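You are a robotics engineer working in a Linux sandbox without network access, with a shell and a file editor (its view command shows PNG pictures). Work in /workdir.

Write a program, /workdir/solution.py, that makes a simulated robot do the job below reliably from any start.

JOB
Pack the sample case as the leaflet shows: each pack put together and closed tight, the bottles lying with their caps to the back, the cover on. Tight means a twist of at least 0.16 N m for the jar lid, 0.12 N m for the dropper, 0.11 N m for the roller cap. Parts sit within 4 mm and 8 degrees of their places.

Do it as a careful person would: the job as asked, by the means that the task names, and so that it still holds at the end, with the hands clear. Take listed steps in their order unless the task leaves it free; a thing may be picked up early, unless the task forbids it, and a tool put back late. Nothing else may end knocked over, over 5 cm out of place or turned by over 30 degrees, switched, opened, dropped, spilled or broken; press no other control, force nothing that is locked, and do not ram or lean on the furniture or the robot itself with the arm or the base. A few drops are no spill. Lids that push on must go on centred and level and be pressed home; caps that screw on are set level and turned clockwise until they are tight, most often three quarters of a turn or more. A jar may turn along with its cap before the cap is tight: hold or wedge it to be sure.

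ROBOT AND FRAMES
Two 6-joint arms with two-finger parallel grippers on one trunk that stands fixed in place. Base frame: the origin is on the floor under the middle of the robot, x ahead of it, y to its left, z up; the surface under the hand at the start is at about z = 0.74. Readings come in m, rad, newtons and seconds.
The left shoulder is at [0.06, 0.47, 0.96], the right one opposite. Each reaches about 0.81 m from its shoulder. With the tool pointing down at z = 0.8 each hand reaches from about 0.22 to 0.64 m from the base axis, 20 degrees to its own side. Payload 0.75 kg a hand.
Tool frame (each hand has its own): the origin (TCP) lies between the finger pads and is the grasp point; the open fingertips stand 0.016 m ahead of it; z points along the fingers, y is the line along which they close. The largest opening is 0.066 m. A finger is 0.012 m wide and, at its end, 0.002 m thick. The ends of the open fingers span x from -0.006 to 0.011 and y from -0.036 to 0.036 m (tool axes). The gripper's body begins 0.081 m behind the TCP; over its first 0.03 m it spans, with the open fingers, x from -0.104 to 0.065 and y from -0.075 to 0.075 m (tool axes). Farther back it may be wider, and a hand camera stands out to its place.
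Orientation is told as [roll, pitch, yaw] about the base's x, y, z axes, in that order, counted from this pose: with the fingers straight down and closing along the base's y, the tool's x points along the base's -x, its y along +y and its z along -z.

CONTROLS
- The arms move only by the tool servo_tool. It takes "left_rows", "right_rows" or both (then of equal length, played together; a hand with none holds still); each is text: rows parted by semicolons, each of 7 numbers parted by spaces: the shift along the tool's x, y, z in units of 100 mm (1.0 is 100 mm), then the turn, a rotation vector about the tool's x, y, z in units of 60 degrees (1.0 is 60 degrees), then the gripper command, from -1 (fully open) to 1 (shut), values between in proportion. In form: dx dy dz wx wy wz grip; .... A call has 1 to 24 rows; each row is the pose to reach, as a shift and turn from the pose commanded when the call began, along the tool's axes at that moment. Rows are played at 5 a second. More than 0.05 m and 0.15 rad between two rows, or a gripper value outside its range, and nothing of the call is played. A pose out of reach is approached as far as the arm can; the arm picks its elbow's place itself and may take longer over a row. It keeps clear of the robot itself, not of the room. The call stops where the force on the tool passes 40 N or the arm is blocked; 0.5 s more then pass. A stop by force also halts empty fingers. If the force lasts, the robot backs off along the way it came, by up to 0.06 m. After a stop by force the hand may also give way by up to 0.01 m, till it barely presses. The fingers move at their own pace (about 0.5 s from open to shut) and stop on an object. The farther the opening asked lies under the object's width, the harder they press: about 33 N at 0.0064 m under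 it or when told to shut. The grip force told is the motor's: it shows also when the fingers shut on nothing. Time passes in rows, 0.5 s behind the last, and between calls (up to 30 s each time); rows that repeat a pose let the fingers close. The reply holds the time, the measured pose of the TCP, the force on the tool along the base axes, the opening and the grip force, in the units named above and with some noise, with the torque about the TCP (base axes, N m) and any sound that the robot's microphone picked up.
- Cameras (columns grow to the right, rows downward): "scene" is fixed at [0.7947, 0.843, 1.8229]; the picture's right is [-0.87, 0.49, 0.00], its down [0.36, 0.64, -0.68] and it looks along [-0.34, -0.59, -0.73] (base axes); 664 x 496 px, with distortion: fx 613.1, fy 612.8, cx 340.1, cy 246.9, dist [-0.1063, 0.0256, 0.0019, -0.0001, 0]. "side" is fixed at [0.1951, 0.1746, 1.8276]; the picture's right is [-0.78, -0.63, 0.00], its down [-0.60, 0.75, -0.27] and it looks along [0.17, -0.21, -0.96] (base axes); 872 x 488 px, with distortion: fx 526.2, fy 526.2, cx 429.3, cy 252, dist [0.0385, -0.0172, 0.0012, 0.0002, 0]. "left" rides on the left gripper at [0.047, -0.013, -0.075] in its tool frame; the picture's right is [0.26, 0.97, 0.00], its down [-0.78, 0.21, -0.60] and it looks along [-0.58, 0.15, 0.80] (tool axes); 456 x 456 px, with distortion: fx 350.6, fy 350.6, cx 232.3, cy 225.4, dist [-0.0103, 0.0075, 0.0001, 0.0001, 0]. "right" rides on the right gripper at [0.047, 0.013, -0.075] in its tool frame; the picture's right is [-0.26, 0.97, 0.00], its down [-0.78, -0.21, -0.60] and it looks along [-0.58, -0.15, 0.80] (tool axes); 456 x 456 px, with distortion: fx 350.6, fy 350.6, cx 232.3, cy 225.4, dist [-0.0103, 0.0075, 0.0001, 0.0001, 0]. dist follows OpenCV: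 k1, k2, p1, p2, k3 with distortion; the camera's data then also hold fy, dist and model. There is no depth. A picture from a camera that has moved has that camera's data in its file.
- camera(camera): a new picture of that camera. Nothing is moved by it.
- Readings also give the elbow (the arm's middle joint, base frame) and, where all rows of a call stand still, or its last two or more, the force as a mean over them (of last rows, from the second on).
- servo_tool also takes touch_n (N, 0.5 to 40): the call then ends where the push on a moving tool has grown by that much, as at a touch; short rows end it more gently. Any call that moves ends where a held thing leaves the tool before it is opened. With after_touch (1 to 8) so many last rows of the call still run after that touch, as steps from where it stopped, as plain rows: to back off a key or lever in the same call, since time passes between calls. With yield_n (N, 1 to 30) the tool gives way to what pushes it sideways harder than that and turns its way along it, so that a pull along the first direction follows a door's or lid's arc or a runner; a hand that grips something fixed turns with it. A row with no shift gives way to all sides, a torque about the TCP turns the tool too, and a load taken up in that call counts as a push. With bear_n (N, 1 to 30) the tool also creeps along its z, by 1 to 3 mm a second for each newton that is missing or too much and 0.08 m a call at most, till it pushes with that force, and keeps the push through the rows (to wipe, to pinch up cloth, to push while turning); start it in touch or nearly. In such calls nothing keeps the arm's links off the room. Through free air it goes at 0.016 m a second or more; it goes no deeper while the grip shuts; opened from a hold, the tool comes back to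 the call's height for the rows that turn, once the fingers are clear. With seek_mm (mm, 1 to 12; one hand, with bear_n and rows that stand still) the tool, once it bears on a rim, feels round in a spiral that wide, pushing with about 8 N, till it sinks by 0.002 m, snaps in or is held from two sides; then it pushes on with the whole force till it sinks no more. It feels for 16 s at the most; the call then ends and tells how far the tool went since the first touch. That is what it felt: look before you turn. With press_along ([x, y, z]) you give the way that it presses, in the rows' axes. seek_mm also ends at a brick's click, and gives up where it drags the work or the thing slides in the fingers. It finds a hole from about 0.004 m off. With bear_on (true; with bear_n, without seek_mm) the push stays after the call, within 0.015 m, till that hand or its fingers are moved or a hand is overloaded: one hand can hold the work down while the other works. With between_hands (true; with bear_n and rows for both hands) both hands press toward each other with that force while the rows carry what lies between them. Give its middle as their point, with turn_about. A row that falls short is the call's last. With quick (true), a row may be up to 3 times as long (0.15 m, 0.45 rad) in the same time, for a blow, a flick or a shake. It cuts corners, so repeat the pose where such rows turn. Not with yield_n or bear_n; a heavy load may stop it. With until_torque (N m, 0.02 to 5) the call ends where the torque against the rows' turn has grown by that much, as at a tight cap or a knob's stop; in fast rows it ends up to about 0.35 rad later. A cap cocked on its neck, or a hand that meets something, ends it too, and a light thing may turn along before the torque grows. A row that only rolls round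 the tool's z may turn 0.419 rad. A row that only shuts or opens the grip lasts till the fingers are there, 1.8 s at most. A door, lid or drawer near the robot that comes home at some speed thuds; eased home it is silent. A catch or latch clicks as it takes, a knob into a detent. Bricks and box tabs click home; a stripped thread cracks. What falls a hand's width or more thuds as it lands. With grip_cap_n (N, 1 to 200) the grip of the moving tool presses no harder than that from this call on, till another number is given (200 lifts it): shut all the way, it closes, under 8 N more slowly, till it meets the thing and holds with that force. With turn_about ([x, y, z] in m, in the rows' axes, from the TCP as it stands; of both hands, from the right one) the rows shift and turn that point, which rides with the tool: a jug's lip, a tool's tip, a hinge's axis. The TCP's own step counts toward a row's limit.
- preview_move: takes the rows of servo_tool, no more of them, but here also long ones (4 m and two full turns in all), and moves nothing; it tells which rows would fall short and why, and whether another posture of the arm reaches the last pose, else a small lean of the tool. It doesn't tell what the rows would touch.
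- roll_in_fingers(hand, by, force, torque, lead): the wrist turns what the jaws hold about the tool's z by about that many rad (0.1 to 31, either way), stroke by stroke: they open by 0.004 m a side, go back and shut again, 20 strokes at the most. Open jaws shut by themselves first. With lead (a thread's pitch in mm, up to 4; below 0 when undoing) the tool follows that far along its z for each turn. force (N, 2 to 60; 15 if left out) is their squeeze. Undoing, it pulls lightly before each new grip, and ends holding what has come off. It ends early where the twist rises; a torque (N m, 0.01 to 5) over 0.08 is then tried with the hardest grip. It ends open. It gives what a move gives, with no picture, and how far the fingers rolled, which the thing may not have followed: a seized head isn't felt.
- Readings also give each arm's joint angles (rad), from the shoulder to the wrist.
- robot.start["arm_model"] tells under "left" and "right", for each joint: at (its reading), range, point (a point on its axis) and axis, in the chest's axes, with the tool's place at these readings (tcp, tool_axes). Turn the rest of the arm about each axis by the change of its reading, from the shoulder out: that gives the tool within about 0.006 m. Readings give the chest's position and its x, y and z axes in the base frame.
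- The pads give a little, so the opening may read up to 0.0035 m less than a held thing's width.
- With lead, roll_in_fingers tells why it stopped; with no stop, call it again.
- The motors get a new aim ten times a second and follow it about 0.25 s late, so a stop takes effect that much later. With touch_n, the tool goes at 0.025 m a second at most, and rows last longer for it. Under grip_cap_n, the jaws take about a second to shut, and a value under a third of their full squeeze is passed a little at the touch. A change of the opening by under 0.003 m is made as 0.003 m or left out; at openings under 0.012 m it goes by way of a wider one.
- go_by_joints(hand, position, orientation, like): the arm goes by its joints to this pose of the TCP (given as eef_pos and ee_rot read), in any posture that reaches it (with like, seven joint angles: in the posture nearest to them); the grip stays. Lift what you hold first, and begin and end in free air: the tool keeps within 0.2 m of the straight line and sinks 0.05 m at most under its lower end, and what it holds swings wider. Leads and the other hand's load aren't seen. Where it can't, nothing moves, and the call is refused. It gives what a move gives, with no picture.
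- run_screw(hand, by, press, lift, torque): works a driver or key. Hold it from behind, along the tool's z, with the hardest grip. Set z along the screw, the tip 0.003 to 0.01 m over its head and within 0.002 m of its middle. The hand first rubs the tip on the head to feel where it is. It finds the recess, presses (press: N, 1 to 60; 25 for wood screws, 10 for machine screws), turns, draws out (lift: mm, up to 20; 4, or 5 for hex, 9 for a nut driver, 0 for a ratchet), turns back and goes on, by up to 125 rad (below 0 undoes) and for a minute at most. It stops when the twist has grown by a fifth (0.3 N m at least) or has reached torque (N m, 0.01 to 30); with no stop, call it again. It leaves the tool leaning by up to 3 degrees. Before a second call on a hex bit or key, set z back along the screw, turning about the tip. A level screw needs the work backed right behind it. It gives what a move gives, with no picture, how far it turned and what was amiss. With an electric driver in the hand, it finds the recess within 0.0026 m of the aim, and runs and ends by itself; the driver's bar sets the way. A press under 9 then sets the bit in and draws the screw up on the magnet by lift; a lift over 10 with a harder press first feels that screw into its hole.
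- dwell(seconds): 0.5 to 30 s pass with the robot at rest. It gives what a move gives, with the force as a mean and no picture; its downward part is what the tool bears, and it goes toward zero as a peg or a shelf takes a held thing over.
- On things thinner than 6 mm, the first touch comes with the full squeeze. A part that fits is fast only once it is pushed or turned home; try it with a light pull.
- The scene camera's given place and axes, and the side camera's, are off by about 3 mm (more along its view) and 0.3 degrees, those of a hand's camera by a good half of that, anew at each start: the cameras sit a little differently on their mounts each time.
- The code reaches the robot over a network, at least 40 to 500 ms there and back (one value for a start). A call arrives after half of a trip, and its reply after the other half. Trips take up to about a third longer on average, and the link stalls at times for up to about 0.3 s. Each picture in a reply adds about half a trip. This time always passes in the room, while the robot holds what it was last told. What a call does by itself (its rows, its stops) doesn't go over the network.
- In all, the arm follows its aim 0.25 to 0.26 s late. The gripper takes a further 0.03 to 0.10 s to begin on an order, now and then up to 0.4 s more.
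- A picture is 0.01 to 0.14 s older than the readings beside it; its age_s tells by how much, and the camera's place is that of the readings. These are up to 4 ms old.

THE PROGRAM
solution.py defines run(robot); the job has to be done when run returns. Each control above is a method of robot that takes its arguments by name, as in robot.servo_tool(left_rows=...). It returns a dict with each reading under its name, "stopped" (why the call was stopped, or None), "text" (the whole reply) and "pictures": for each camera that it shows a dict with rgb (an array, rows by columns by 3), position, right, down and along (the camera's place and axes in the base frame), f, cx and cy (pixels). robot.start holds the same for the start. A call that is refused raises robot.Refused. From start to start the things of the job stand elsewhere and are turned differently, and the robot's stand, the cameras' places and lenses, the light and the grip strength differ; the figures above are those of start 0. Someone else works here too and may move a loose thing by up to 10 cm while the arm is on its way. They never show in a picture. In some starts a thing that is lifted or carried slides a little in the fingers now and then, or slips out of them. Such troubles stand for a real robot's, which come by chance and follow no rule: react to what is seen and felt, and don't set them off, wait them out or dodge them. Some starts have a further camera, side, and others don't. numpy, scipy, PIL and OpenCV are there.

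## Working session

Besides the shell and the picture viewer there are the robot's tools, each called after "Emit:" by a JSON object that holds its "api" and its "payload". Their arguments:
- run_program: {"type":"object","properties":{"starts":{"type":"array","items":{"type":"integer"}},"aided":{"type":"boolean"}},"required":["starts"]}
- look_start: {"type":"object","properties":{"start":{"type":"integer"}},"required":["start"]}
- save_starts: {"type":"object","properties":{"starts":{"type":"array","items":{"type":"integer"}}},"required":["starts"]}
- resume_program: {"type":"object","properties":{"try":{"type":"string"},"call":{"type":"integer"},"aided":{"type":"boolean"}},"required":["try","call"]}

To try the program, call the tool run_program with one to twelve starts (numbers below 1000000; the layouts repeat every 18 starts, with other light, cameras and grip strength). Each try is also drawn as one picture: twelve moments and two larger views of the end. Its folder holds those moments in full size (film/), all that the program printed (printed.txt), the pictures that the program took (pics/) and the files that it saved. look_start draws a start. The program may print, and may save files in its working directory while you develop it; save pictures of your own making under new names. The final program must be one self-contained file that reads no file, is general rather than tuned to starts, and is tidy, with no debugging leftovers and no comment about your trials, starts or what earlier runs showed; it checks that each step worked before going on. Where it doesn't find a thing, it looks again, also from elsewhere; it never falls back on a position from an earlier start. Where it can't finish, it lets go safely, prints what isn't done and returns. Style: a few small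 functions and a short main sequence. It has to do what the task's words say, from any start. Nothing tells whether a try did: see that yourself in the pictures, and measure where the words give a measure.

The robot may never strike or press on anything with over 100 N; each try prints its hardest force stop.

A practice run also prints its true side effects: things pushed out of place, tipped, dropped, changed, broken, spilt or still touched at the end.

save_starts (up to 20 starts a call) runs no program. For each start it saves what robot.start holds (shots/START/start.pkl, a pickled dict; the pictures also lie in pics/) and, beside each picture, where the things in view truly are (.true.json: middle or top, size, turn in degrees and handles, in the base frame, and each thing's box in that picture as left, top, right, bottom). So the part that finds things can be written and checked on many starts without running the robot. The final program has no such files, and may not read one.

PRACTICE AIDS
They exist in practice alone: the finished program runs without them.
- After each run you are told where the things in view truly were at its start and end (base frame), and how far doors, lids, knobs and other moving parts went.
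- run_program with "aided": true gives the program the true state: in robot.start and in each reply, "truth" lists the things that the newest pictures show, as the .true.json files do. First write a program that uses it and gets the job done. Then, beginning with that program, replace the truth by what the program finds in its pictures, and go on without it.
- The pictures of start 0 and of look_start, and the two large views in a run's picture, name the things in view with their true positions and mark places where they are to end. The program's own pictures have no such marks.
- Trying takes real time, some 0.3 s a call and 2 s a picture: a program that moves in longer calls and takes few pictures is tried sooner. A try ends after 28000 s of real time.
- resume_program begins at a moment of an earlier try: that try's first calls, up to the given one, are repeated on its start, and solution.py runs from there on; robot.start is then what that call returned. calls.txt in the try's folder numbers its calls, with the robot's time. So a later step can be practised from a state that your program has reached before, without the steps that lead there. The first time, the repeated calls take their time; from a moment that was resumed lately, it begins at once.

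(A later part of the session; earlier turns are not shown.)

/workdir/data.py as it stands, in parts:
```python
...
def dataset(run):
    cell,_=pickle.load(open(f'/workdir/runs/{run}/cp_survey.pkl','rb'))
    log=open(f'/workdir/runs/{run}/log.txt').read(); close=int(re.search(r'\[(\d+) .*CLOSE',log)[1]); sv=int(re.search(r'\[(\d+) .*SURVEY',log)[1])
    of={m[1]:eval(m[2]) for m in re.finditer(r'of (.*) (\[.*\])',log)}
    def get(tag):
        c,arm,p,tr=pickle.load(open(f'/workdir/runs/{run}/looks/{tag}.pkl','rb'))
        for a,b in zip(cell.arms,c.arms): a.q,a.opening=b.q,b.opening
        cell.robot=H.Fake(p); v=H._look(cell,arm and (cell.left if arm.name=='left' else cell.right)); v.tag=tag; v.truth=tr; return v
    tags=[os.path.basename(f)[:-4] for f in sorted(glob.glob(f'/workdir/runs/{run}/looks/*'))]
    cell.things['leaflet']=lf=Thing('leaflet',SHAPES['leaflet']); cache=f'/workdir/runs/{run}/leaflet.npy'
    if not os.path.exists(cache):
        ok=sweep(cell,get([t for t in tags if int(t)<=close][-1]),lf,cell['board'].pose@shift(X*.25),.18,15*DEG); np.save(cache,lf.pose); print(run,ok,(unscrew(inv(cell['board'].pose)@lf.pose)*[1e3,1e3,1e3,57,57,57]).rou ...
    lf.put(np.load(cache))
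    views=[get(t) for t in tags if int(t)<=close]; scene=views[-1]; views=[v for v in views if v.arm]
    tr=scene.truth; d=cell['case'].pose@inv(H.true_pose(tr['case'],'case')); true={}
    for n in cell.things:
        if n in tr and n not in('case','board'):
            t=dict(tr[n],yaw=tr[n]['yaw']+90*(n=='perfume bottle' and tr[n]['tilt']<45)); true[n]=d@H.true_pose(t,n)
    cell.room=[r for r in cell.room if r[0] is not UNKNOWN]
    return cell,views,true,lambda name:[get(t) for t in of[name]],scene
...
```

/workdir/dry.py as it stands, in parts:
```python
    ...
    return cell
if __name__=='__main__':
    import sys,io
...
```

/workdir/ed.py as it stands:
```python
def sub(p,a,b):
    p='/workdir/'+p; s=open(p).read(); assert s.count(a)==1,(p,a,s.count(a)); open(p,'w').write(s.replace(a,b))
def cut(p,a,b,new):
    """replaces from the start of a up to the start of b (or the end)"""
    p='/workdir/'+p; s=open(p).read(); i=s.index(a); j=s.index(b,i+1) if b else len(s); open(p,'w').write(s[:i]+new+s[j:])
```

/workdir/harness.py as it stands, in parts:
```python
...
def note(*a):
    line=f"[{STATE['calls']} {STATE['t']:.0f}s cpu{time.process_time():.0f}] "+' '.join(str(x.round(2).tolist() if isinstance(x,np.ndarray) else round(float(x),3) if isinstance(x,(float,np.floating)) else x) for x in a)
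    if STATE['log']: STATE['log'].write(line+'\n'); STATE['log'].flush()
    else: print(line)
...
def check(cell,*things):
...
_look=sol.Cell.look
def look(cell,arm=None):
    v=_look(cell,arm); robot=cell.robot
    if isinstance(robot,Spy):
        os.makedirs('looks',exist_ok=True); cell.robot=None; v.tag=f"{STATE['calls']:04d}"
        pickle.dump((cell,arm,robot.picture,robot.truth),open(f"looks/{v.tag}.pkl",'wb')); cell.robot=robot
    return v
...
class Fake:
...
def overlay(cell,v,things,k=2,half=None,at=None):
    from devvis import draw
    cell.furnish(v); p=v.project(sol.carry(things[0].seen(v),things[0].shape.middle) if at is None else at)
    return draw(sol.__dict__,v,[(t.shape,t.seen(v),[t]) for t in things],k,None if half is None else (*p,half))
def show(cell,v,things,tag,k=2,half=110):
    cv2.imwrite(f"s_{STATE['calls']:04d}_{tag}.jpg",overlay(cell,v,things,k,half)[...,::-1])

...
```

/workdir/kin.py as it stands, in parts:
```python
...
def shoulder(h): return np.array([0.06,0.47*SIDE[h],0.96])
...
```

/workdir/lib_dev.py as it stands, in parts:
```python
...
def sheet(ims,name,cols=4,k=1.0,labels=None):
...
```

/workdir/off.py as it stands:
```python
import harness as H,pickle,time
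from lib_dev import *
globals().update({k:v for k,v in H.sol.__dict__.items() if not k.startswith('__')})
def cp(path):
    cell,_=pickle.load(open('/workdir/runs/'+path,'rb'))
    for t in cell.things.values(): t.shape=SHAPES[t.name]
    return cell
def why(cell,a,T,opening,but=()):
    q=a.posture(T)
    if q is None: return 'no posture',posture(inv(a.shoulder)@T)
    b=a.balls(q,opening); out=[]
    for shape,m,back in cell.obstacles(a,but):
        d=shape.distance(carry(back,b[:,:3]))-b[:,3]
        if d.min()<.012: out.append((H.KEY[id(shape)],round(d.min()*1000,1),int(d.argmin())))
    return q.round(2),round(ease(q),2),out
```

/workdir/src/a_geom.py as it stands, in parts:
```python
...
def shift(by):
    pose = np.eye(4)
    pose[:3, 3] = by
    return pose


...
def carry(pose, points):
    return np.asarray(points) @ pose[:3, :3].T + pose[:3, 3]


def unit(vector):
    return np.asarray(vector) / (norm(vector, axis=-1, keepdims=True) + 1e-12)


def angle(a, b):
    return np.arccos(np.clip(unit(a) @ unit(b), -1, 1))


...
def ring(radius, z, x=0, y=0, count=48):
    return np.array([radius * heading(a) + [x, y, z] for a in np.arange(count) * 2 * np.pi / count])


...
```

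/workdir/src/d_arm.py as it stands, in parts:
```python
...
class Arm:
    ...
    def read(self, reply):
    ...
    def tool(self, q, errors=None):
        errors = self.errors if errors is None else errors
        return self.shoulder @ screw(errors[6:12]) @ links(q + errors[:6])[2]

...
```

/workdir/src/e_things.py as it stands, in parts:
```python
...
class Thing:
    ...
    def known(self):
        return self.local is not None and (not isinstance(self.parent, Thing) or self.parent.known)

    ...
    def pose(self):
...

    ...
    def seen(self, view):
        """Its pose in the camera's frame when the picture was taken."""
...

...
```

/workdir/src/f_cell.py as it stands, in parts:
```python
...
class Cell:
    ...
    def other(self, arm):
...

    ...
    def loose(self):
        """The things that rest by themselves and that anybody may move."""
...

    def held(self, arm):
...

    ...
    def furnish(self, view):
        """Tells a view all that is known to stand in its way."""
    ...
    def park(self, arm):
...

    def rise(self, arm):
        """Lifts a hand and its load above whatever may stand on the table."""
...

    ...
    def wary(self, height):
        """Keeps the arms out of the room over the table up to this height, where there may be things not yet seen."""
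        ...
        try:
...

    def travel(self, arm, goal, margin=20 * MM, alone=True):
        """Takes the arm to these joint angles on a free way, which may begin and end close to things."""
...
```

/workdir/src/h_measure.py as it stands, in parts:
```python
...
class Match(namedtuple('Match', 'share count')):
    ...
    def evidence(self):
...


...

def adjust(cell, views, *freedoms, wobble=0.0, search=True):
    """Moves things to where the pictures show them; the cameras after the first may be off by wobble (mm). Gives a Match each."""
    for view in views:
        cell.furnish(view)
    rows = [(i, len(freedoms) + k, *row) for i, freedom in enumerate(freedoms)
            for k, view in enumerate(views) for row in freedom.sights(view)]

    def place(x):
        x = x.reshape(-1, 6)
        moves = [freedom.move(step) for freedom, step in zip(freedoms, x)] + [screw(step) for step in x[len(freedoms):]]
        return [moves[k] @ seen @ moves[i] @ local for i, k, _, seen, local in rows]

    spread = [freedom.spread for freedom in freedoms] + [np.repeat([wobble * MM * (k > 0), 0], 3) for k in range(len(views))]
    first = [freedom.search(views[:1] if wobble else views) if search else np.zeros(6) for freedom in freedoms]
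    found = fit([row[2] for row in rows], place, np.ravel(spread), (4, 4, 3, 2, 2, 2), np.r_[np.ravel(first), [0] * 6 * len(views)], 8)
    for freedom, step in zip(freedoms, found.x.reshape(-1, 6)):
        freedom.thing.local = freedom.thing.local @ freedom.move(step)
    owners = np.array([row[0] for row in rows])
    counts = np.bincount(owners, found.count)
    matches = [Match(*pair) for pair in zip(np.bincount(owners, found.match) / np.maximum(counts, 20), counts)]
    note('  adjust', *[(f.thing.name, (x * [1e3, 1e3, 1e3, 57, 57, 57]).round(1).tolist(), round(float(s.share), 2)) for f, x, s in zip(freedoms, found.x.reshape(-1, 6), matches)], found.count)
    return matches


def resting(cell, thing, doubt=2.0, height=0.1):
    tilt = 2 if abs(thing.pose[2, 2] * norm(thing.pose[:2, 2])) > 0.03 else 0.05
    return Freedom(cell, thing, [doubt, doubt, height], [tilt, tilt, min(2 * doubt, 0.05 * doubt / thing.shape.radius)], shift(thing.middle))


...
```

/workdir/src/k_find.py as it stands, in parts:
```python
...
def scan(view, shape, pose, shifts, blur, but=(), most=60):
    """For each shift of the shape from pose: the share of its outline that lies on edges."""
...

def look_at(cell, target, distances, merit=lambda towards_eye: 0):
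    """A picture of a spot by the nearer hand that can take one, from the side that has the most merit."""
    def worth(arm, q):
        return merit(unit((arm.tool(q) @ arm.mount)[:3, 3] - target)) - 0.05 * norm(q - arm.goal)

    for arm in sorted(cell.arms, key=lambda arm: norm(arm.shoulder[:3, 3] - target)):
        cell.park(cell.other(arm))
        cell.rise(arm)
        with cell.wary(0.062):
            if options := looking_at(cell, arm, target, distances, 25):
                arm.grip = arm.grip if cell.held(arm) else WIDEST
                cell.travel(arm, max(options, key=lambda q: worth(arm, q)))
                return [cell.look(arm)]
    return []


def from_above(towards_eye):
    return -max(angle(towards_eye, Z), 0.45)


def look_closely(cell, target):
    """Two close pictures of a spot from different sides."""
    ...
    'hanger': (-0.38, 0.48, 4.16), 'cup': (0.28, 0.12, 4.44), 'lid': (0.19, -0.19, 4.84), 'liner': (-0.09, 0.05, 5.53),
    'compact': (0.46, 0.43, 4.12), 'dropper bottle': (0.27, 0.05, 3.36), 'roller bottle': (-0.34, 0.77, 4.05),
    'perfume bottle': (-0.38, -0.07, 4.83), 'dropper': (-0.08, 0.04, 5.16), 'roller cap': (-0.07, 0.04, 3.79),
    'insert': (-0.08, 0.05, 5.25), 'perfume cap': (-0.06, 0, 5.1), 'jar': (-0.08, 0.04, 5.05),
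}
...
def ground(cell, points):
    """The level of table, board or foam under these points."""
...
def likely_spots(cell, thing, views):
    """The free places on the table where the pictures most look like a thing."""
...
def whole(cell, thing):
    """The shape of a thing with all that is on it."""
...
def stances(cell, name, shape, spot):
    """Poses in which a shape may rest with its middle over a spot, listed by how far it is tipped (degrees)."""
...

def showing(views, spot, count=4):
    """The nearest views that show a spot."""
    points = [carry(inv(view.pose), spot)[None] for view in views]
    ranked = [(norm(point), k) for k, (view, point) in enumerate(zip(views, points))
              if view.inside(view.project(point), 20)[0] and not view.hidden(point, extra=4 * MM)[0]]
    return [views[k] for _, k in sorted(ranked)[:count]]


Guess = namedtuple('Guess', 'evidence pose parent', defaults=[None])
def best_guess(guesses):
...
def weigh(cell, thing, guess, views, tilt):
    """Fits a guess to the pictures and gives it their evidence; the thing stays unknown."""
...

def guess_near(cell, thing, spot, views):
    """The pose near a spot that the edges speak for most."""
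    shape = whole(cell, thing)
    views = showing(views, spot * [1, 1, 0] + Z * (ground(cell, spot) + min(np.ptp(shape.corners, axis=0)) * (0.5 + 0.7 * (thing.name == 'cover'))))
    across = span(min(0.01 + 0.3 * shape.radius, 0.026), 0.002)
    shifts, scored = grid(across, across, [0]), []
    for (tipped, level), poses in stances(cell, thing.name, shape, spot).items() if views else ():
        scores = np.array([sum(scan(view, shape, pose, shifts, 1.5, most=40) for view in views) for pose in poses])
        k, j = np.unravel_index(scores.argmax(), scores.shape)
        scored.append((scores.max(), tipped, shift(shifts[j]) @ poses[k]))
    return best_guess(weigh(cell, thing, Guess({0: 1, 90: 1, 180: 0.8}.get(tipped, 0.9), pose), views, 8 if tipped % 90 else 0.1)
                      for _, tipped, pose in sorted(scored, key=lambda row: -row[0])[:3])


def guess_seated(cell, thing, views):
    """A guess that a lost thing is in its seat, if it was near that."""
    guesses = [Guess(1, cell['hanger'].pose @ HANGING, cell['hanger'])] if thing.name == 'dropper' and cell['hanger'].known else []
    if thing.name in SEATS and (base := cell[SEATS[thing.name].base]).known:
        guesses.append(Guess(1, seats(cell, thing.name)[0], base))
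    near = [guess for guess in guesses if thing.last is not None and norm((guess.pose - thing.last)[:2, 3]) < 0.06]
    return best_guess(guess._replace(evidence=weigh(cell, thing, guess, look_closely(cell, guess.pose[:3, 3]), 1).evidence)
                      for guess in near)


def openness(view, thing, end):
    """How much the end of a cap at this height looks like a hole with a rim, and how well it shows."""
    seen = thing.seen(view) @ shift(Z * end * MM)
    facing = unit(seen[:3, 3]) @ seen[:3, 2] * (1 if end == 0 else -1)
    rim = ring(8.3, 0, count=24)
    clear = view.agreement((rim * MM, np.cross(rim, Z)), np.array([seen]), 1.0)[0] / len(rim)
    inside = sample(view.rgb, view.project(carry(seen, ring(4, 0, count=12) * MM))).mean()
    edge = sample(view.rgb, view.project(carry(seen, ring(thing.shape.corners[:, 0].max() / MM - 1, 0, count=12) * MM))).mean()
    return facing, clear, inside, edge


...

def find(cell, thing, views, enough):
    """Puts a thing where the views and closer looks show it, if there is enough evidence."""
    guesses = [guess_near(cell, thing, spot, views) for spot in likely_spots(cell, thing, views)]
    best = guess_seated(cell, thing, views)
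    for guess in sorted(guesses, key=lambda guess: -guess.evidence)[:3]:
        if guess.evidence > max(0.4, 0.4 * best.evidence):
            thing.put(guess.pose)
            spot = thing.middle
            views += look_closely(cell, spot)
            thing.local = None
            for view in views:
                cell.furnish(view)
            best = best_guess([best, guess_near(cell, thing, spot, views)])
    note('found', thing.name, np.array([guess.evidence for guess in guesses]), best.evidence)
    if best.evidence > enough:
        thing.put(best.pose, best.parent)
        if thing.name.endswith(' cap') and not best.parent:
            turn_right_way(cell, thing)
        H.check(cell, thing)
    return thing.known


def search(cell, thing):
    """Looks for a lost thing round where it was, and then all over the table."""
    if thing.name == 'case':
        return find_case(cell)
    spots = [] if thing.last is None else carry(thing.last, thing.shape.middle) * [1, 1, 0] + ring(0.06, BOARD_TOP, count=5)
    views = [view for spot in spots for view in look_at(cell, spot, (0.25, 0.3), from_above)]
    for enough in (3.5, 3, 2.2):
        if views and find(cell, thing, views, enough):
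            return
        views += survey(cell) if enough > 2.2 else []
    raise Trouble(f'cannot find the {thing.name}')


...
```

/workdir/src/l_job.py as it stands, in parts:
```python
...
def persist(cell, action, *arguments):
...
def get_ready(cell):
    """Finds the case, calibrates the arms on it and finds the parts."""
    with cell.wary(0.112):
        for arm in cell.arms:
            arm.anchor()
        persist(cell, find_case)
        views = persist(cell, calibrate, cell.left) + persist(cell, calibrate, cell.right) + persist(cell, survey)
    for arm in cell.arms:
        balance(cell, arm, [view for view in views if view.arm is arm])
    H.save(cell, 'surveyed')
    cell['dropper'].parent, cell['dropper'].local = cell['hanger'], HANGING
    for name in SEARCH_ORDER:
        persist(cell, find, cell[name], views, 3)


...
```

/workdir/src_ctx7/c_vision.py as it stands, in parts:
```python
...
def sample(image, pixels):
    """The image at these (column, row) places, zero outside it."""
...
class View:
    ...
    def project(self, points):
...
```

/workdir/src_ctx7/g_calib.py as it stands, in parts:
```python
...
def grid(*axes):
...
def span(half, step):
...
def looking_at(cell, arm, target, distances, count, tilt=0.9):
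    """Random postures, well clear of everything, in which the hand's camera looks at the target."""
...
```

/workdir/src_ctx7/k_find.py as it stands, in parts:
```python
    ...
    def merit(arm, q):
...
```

View /workdir/view/a.png

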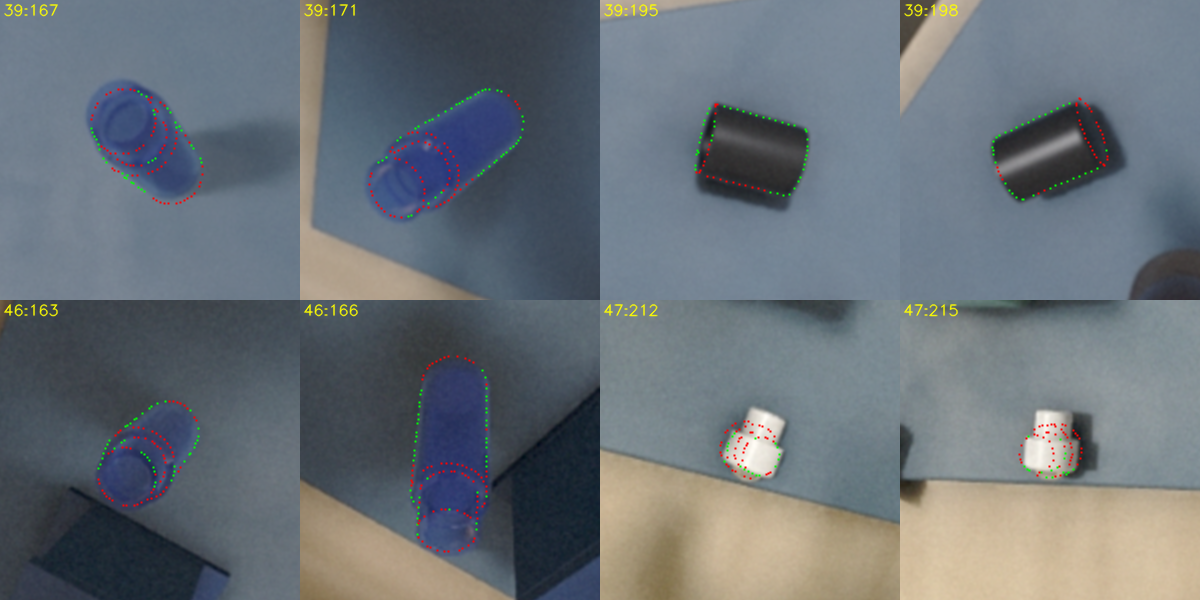

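```bash
cd /workdir && cat > bench.py <<'E'
"""dev: guess_near on the saved looks of detection runs"""
from off import *
import sys,re,os
S=H.sol; S.note=lambda *a:None
def load(run):
    tags=[int(os.path.basename(f)[:-4]) for f in sorted(glob.glob(f'{run}/looks/*'))]; log=open(f'{run}/log.txt').read()
    cell=pickle.load(open(f'{run}/looks/{tags[-1]:04d}.pkl','rb'))[0]; views={}
    for tag in tags:
        c,arm,p,tr=pickle.load(open(f'{run}/looks/{tag:04d}.pkl','rb'))
        if arm:
            for a,b in zip(cell.arms,c.arms): a.q,a.opening=b.q,b.opening
            cell.robot=H.Fake(p); v=H._look(cell,cell.left if arm.name=='left' else cell.right); v.truth=tr; views[tag]=v
    at={m[2]:int(m[1]) for m in re.finditer(r'\[(\d+) .*found (.*) \[',log)}; sv=int(re.search(r'\[(\d+) .*== surveyed',log)[1])
    return cell,views,at,sv
def trial(run,names):
    cell,views,at,sv=load(run); P={n:(t.local,t.parent) for n,t in cell.things.items()}; out={}
    for n in names:
        if n not in at: continue
        for m in SEARCH_ORDER: cell[m].local=P[m][0] if SEARCH_ORDER.index(m)<SEARCH_ORDER.index(n) else None
        tr=views[max(t for t in views if t<=at[n])].truth
        near=[m for m in SEARCH_ORDER if P[m][0] is not None and m not in('cover','jar',n)]; near=min(near,key=lambda m:norm(np.subtract(tr[m]['centre'],tr[n]['centre'])))
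        true=np.array(tr[n]['centre'])+carry(P[near][0],SHAPES[near].middle)-tr[near]['centre']; res=[]
        for last in (sv,at[n]):
            vs=[v for t,v in views.items() if t<=last]
            for v in vs: cell.furnish(v)
            g=S.guess_near(cell,cell[n],true+[.003,-.002,0],vs)
            res.append((g.evidence,norm(carry(g.pose,SHAPES[n].middle)-true)*1000,abs(90-abs(90-angle(g.pose[:3,2],Z)/DEG)-tr[n]['tilt'])) if g.pose is not None else (0,99,99))
        out[n]=res
    return out
if __name__=='__main__':
    exec(open(sys.argv[1]).read(),S.__dict__); names=['dropper bottle','roller bottle','roller cap','insert','perfume cap','jar']; t0=time.time()
    R=[trial(r,names) for r in sorted(glob.glob('runs/040_*'))]
    for n in names: print(f'{n:15}',' | '.join(' '.join(f"{r[n][k][0]:.1f}"+('!' if r[n][k][1]>4 or r[n][k][2]>9 else ' ') for r in R if n in r) for k in(0,1)))
    print(round(time.time()-t0))
E
echo > /tmp/v0.py
python3 - <<'E'
s=open('/workdir/src/k_find.py').read(); h=open('/workdir/src/h_measure.py').read()
a=h[h.index('def adjust('):h.index('def resting(')].replace('(4, 4, 3, 2, 2, 2)','(4, 4, 3, 2, 2, 2) if search else (8, 6, 5, 4, 3, 2, 2, 2)')
g=s[s.index('def guess_near('):s.index('def guess_seated(')].replace('shifts, 1.5, most=40','shifts, 1.5 if norm(view.pose[:3, 3] - pose[:3, 3]) > 0.24 else 2.5, most=40')
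open('/tmp/v1.py','w').write(a+g)
E
(python3 bench.py /tmp/v0.py > /tmp/b0.txt 2>&1 &); python3 bench.py /tmp/v1.py > /tmp/b1.txt 2>&1; sleep 3; cat /tmp/b0.txt /tmp/b1.txt
```

```text
dropper bottle  1.9! 6.5  5.7  6.9  7.6  7.1  4.5  7.7  | 5.7  6.8  6.1  9.1  6.3  6.9  7.8  5.8 
roller bottle   5.3  3.3  5.7  3.3  4.2  2.9  3.3  4.1  | 4.7  2.6  5.0  2.3  4.6  4.3  3.5  3.9 
roller cap      5.7  5.0  3.3  5.9  5.5! 5.8  6.2  3.3! | 9.3  5.3  7.4  6.2  6.7  7.7  7.7  6.5 
insert          3.7  2.9  3.1  2.2  4.0! 3.8  1.9  1.4! | 5.3  4.5  8.0  4.8  1.1! 6.5  4.4  3.3 
perfume cap     4.1  4.7  5.0  3.5  2.9  3.4  2.8  2.1  | 5.9  5.6  6.7  5.7  5.7  6.3  6.8  5.4 
jar             3.7  2.5  3.8  3.1  4.4  3.6  5.7  | 6.2  3.9  7.8  4.1  5.5  4.0  7.7 
61
dropper bottle  2.0! 6.5  5.5  6.9  7.6  7.1  4.6  7.7  | 5.8  6.9  6.3  9.1  6.9  6.8  7.5  6.3 
roller bottle   5.2  3.2  5.7  3.3  4.1  2.8  3.4  4.2  | 4.8  3.0  5.0  2.6  4.8  4.4  3.6  3.8 
roller cap      5.7  5.2  3.3  6.0  6.0! 5.7  6.3  3.4! | 9.2  2.2  7.4  6.1  6.9  7.6  7.7  6.8 
insert          3.6  2.8  2.8  2.0  4.1! 3.6  1.8  1.4! | 5.1  4.4  8.2  4.8  1.3! 6.4  4.4  3.5 
perfume cap     4.1  4.8  5.1  3.7  2.9  3.3  3.2  2.2  | 6.0  5.4  6.6  4.3! 5.5  6.3  6.8  5.4 
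jar             3.7  2.6  3.5  3.1  4.3  3.3  5.8  | 6.2  5.5  7.8  5.1  5.5  6.4  8.0 
62
```

```bash
cd /workdir && cat > t33.py <<'E'
from bench import *
def dbg(run,n,off):
    cell,views,at,sv=load(run); t=cell[n]; t.local=None
    for m in SEARCH_ORDER[SEARCH_ORDER.index(n):]: cell[m].local=None
    tr=views[max(t for t in views if t<=at[n])].truth; true=np.array(tr[n]['centre'])+off
    vs=[v for k,v in views.items() if k<=at[n]]
    for v in vs: cell.furnish(v)
    vs=showing(vs,true); across=span(.014,.002); shifts=grid(across,across,[0]); ims=[]
    for (tipped,level),poses in stances(cell,n,t.shape,true).items():
        per=np.array([[scan(v,t.shape,p,shifts,1.5,most=40) for v in vs] for p in poses]); sc=per.sum(1); k,j=np.unravel_index(sc.argmax(),sc.shape)
        pose=shift(shifts[j])@poses[k]; g=weigh(cell,t,Guess(1,pose),vs,8 if tipped%90 else .1)
        print(tipped,level,round(sc.max(),2),per[k,:,j].round(2),per.max((0,2)).round(2),(shifts[j]*1000).round(),round(np.degrees(np.arctan2(*pose[1::-1,2]))),round(g.evidence,1))
        if tipped==90 and level>.745:
            t.put(pose); ims+=[H.overlay(cell,v,[t],3,45) for v in vs]; t.put(g.pose); ims+=[H.overlay(cell,v,[t],3,45) for v in vs]; t.local=None
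            for v in vs: cell.furnish(v)
    return ims
sheet(dbg('runs/040_start47','insert',[0,-.004,0])+dbg('runs/040_start39','roller cap',[.003,-.002,0]),'a',4)
E
python3 t33.py
```

```text
90 0.74 0.93 [0.27 0.17 0.32 0.17] [0.34 0.38 0.43 0.43] [ 4. -4.  0.] 14 0.4
90 0.75 1.26 [0.44 0.36 0.06 0.41] [0.44 0.48 0.52 0.49] [ 0. -4.  0.] -97 4.8
0 0.74 1.63 [0.4  0.34 0.39 0.5 ] [0.47 0.42 0.44 0.5 ] [ 2. -6.  0.] 0 0.9
0 0.75 1.18 [0.3  0.18 0.3  0.41] [0.37 0.26 0.37 0.46] [ 0. -6.  0.] 0 0.9
180 0.74 1.46 [0.27 0.29 0.33 0.58] [0.35 0.34 0.36 0.58] [ 2. -6.  0.] 0 0.9
180 0.75 1.23 [0.26 0.21 0.34 0.42] [0.3  0.33 0.41 0.42] [ 0. -6.  0.] 0 1.5
75 0.74 0.88 [0.18 0.18 0.3  0.21] [0.32 0.34 0.36 0.37] [ 2. -4.  0.] 158 0.1
75 0.75 0.99 [0.22 0.32 0.14 0.31] [0.37 0.35 0.34 0.36] [-2. -4.  0.] -86 2.6
105 0.74 1.02 [0.33 0.15 0.36 0.18] [0.4  0.35 0.44 0.39] [ 4. -8.  0.] -14 0.7
105 0.75 1.33 [0.26 0.28 0.29 0.49] [0.37 0.35 0.48 0.49] [ 0. -2.  0.] -86 5.1
90 0.75 1.85 [0.55 0.27 0.54 0.49] [0.55 0.39 0.62 0.58] [ 4. -2.  0.] 69 2.7
0 0.75 0.96 [0.28 0.15 0.28 0.26] [0.31 0.36 0.39 0.31] [ 4. -6.  0.] 0 -0.1
180 0.75 0.88 [0.32 0.07 0.16 0.33] [0.34 0.31 0.31 0.36] [ 2. -8.  0.] 0 -1.0
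```

View /workdir/view/a.png

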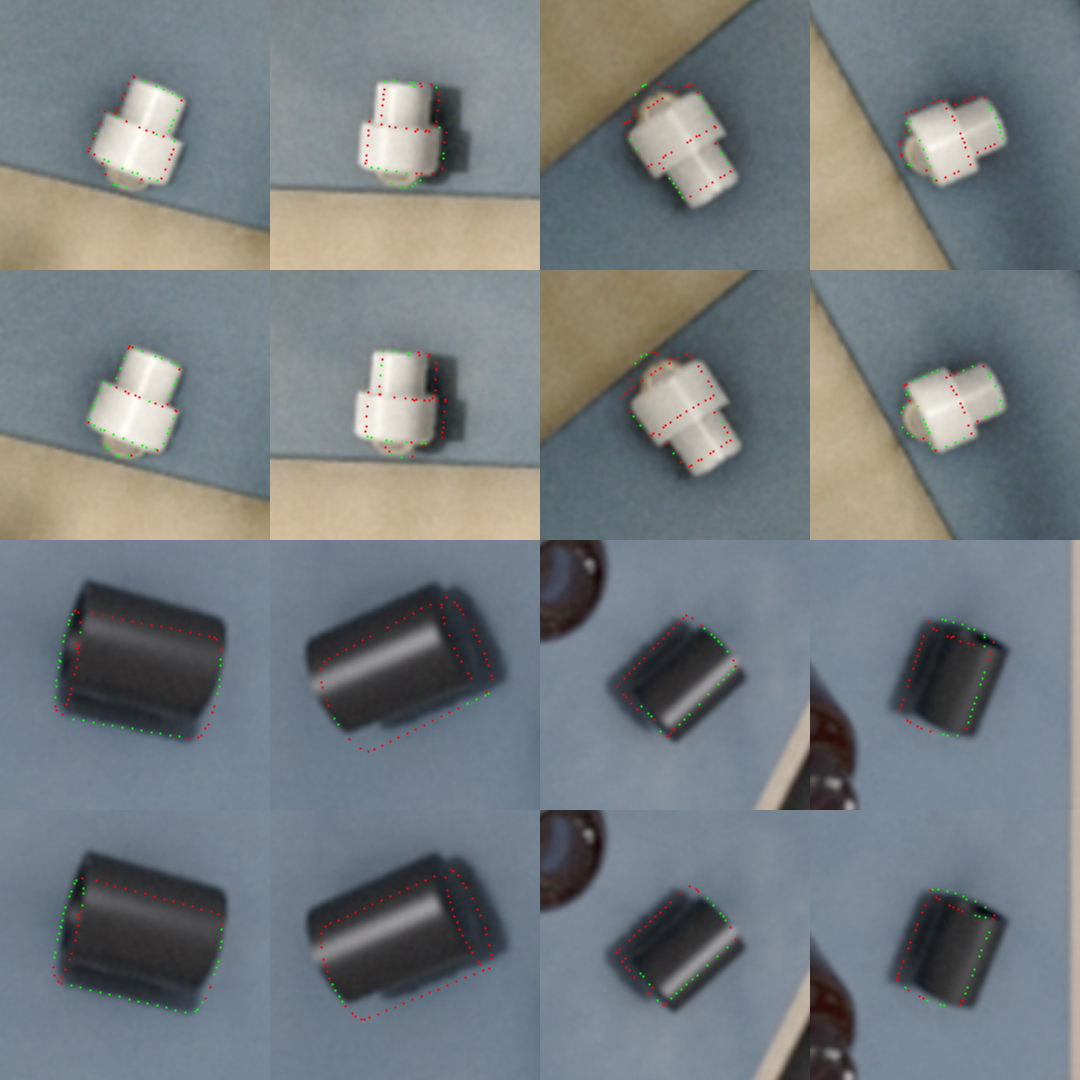

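```bash
cd /workdir && python3 - <<'E'
h=open('/workdir/src/h_measure.py').read()
a=h[h.index('def adjust('):h.index('def resting(')].replace('(4, 4, 3, 2, 2, 2)','(4, 4, 3, 2, 2, 2) if search else (7, 5, 4, 3, 2, 2)')
g='''
def guess_near(cell, thing, spot, views):
    """The pose near a spot that the edges speak for most."""
    shape = whole(cell, thing)
    height = min(np.ptp(shape.corners, axis=0)) * (1.2 if thing.name == 'cover' else 0.5)
    views = showing(views, np.r_[spot[:2], ground(cell, spot) + height],COUNT)
    across = span(min(0.01 + 0.3 * shape.radius, 0.026), 0.002)
    shifts, scored = grid(across, across, [0]), []
    for (tipped, _), poses in stances(cell, thing.name, shape, spot).items() if views else ():
        scores = np.array([sum(scan(view, shape, pose, shifts, BLUR, most=40) for view in views) for pose in poses])
        for rank in range(4):
            k, j = np.unravel_index(scores.argmax(), scores.shape)
            scored.append((scores[k, j] * 0.85 ** rank, tipped, shift(shifts[j]) @ poses[k]))
            scores[np.ix_([pose[:3, 2] @ poses[k][:3, 2] > 0.7 for pose in poses], norm(shifts - shifts[j], axis=1) < 0.003)] = 0
    return best_guess(weigh(cell, thing, Guess({0: 1, 90: 1, 180: 0.8}.get(tipped, 0.9), pose), views, 8 if tipped % 90 else 0.1)
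                      for _, tipped, pose in sorted(scored, key=lambda row: -row[0])[:10])
'''
open('/tmp/v0.py','w').write(g.replace('COUNT','4').replace('BLUR','1.5'))
open('/tmp/v1.py','w').write(a+g.replace('COUNT','5').replace('BLUR','2.0'))
E
(python3 bench.py /tmp/v0.py > /tmp/b0.txt 2>&1 &); python3 bench.py /tmp/v1.py > /tmp/b1.txt 2>&1; sleep 3; cat /tmp/b0.txt /tmp/b1.txt
```

```text
dropper bottle  1.9! 6.5  5.7  6.9  7.6  7.1  4.5  7.7  | 5.7  6.8  6.1  9.1  6.3  6.9  7.8  5.8 
roller bottle   5.3  3.3  5.7  3.3  4.2  2.9  3.4  4.1  | 4.7  2.6  5.0  2.3  4.6  4.3  3.5  3.9 
roller cap      5.7  5.3  3.5  6.0  5.5! 5.8  6.3  5.3  | 9.3  5.3  7.4  6.2  6.7  7.7  8.1  6.6 
insert          3.7  3.0  3.1  2.2  4.0! 3.8  1.9  1.4! | 5.3  4.5  8.0  4.8  5.2! 6.5  4.4  3.3 
perfume cap     4.1  4.9  5.3  3.5  2.9  3.4  3.5  2.1  | 5.9  5.6  6.7  5.7  5.7  6.3  6.8  5.4 
jar             3.7  2.5  3.8  3.1  4.4  3.6  5.7  | 6.2  3.9  7.8  4.1  5.5  4.0  7.7 
72
dropper bottle  2.5  7.7  5.9  6.8  8.8  8.5  4.6  8.3  | 5.8  8.3  6.5  10.2  8.5  8.4  8.8  7.2 
roller bottle   5.4  3.3  6.1  3.3  4.2  2.8  3.4  5.0  | 5.4  3.7  5.6  3.6  5.0  4.9  4.5  4.1 
roller cap      6.9  6.0  3.5  6.5  5.8! 7.3  7.0  5.3  | 9.5  6.1  8.3  7.1  7.1  8.8  8.8  6.6 
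insert          3.8  3.9  3.1  2.2  4.1! 3.6  1.8  1.1  | 5.6  4.8  8.3  4.5  1.2! 7.3  5.1  3.7 
perfume cap     4.0  4.6  5.1  3.7  2.9  3.3  3.4  3.1  | 7.3  6.6  7.3  6.4  6.2  6.7  7.5  6.6 
jar             3.6  2.9  3.6  3.2  4.3  3.5  6.0  | 7.2  5.5  8.7  5.6  5.7  6.9  8.7 
83
```

```bash
cd /workdir && python3 - <<'E'
from ed import *
sub('src/h_measure.py',"""    found = fit([row[2] for row in rows], place, np.ravel(spread), (4, 4, 3, 2, 2, 2), np.r_[np.ravel(first), [0] * 6 * len(views)], 8)
""","""    reaches = (4, 4, 3, 2, 2, 2) if search else (7, 5, 4, 3, 2, 2)
    found = fit([row[2] for row in rows], place, np.ravel(spread), reaches, np.r_[np.ravel(first), [0] * 6 * len(views)], 8)
""")
p='src/k_find.py'
cut(p,'def guess_near(','def guess_seated(','''def guess_near(cell, thing, spot, views):
    """The pose near a spot that the edges speak for most."""
    shape = whole(cell, thing)
    height = min(np.ptp(shape.corners, axis=0)) * (1.2 if thing.name == 'cover' else 0.5)
    views = showing(views, np.r_[spot[:2], ground(cell, spot) + height])
    across = span(min(0.01 + 0.3 * shape.radius, 0.026), 0.002)
    shifts, firsts, others = grid(across, across, [0]), [], []
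    for (tipped, _), poses in stances(cell, thing.name, shape, spot).items() if views else ():
        scores = np.array([sum(scan(view, shape, pose, shifts, 2.0, most=40) for view in views) for pose in poses])
        for found in (firsts, others, others):
            k, j = np.unravel_index(scores.argmax(), scores.shape)
            found.append((scores[k, j], tipped, shift(shifts[j]) @ poses[k]))
            scores[np.ix_([pose[:3, 2] @ poses[k][:3, 2] > 0.7 for pose in poses], norm(shifts - shifts[j], axis=1) < 0.003)] = 0
    return best_guess(weigh(cell, thing, Guess(1 if tipped in (0, 90) else 0.85, pose), views, 8 if tipped % 90 else 0.1)
                      for _, tipped, pose in firsts + sorted(others, key=lambda row: -row[0])[:4])


''')
sub(p,'def showing(views, spot, count=4):','def showing(views, spot, count=5):')
cut(p,'def look_at(','def from_above(','''def look_at(cell, target, distances, merit, lowest=0.09, count=25):
    """A picture of a spot by the nearer hand that can take one, from the side that has the most merit."""
    def worth(arm, q):
        return merit(unit((arm.tool(q) @ arm.mount)[:3, 3] - target)) - 0.05 * norm(q - arm.goal)

    for arm in sorted(cell.arms, key=lambda arm: norm(arm.shoulder[:3, 3] - target)):
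        cell.park(cell.other(arm))
        cell.rise(arm)
        for farther in (1, 1.25):
            with cell.wary(lowest - 0.03):
                if options := looking_at(cell, arm, target, np.multiply(distances, farther), count, 1.0):
                    arm.grip = arm.grip if cell.held(arm) else WIDEST
                    cell.travel(arm, max(options, key=lambda q: worth(arm, q)))
                    return [cell.look(arm)]
    return []


''')
cut(p,'def openness(','def find(','''def end_shades(view, cap):
    """For the foot and the top of a cap: how squarely the view shows it, and its brightness beside the surroundings."""
    around = np.median(sample(view.rgb, view.project(carry(inv(view.pose), cap.middle + ring(0.03, -0.01)))))
    ends = [cap.seen(view) @ shift(Z * end * MM) for end in (0, 27)]
    return np.array([(side * unit(end[:3, 3]) @ end[:3, 2],
                      np.median(sample(view.rgb, view.project(carry(end, ring(3, 0) * MM)))) / (around + 1))
                     for side, end in zip((1, -1), ends)])


def turn_right_way(cell, cap):
    """Turns a lying cap end for end if its top is the darker one, which is the hole."""
    axis = cap.pose[:3, 2]
    views = [view for way in (axis, -axis) for view in
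             look_at(cell, cap.middle, (0.17, 0.24), lambda towards_eye: 3 * min(towards_eye @ way, 0.75), 0.05, 100)]
    if views:
        adjust(cell, views, resting(cell, cap), wobble=1)
    for k, view in enumerate(views):
        note('  ends', cap.name, end_shades(view, cap))
        H.show(cell, view, [cap], f'ends_{cap.name}{k}', 3, 50)


''')
cut(p,'def find(','def search(','''def find(cell, thing, views, enough):
    """Puts a thing where the views and closer looks show it, if there is enough evidence."""
    guesses = [guess_near(cell, thing, spot, views) for spot in likely_spots(cell, thing, views)]
    best = guess_seated(cell, thing, views)
    for guess in sorted(guesses, key=lambda guess: -guess.evidence)[:3]:
        if guess.evidence > max(0.3, 0.4 * best.evidence):
            thing.put(guess.pose)
            spot = thing.middle
            views += look_closely(cell, spot)
            thing.local = None
            for view in views:
                cell.furnish(view)
            best = best_guess([best, guess_near(cell, thing, spot, views)])
    note('found', thing.name, np.array([guess.evidence for guess in guesses]), best.evidence)
    if best.evidence > enough:
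        thing.put(best.pose, best.parent)
        H.check(cell, thing)
    return thing.known


def orient_caps(cell, things):
    for thing in things:
        if thing.name.endswith(' cap') and thing in cell.loose() and abs(thing.pose[2, 2]) < 0.5:
            turn_right_way(cell, thing)


''')
sub(p,"""        if views and find(cell, thing, views, enough):
            return
""","""        if views and find(cell, thing, views, enough):
            return orient_caps(cell, [thing])
""")
sub('src/l_job.py',"""        persist(cell, find, cell[name], views, 3)
""","""        persist(cell, find, cell[name], views, 2.5)
    persist(cell, orient_caps, cell.known())
""")
E
echo > /tmp/v0.py; python3 bench.py /tmp/v0.py
```

```text
dropper bottle  2.5  7.7  5.9  6.8  8.8  8.5  4.8  8.3  | 5.8  8.3  6.5  10.2  8.5  8.4  8.8  7.2 
roller bottle   5.4  3.3  6.1  3.3  4.1  2.8  3.4  4.7  | 5.4  3.7  5.6  3.6  5.0  4.9  4.2  4.1 
roller cap      6.9  6.0  3.5  6.5  5.8! 7.3  7.0  5.3  | 9.5  6.1  8.3  7.1  7.1  8.8  8.8  6.6 
insert          3.8  3.9  3.1  2.2  4.1! 3.6  1.8  1.1  | 5.6  4.8  8.3  4.5  4.7! 7.3  5.1  3.5 
perfume cap     4.2  4.6  5.1  3.7  2.9  3.3  3.4  3.1  | 7.3  6.6  7.3  6.4  6.2  6.7  7.4  6.6 
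jar             3.6  2.9  3.6  3.0  4.1  3.3  6.0  | 7.2  5.5  8.7  5.3  5.4  6.5  8.7 
80
```

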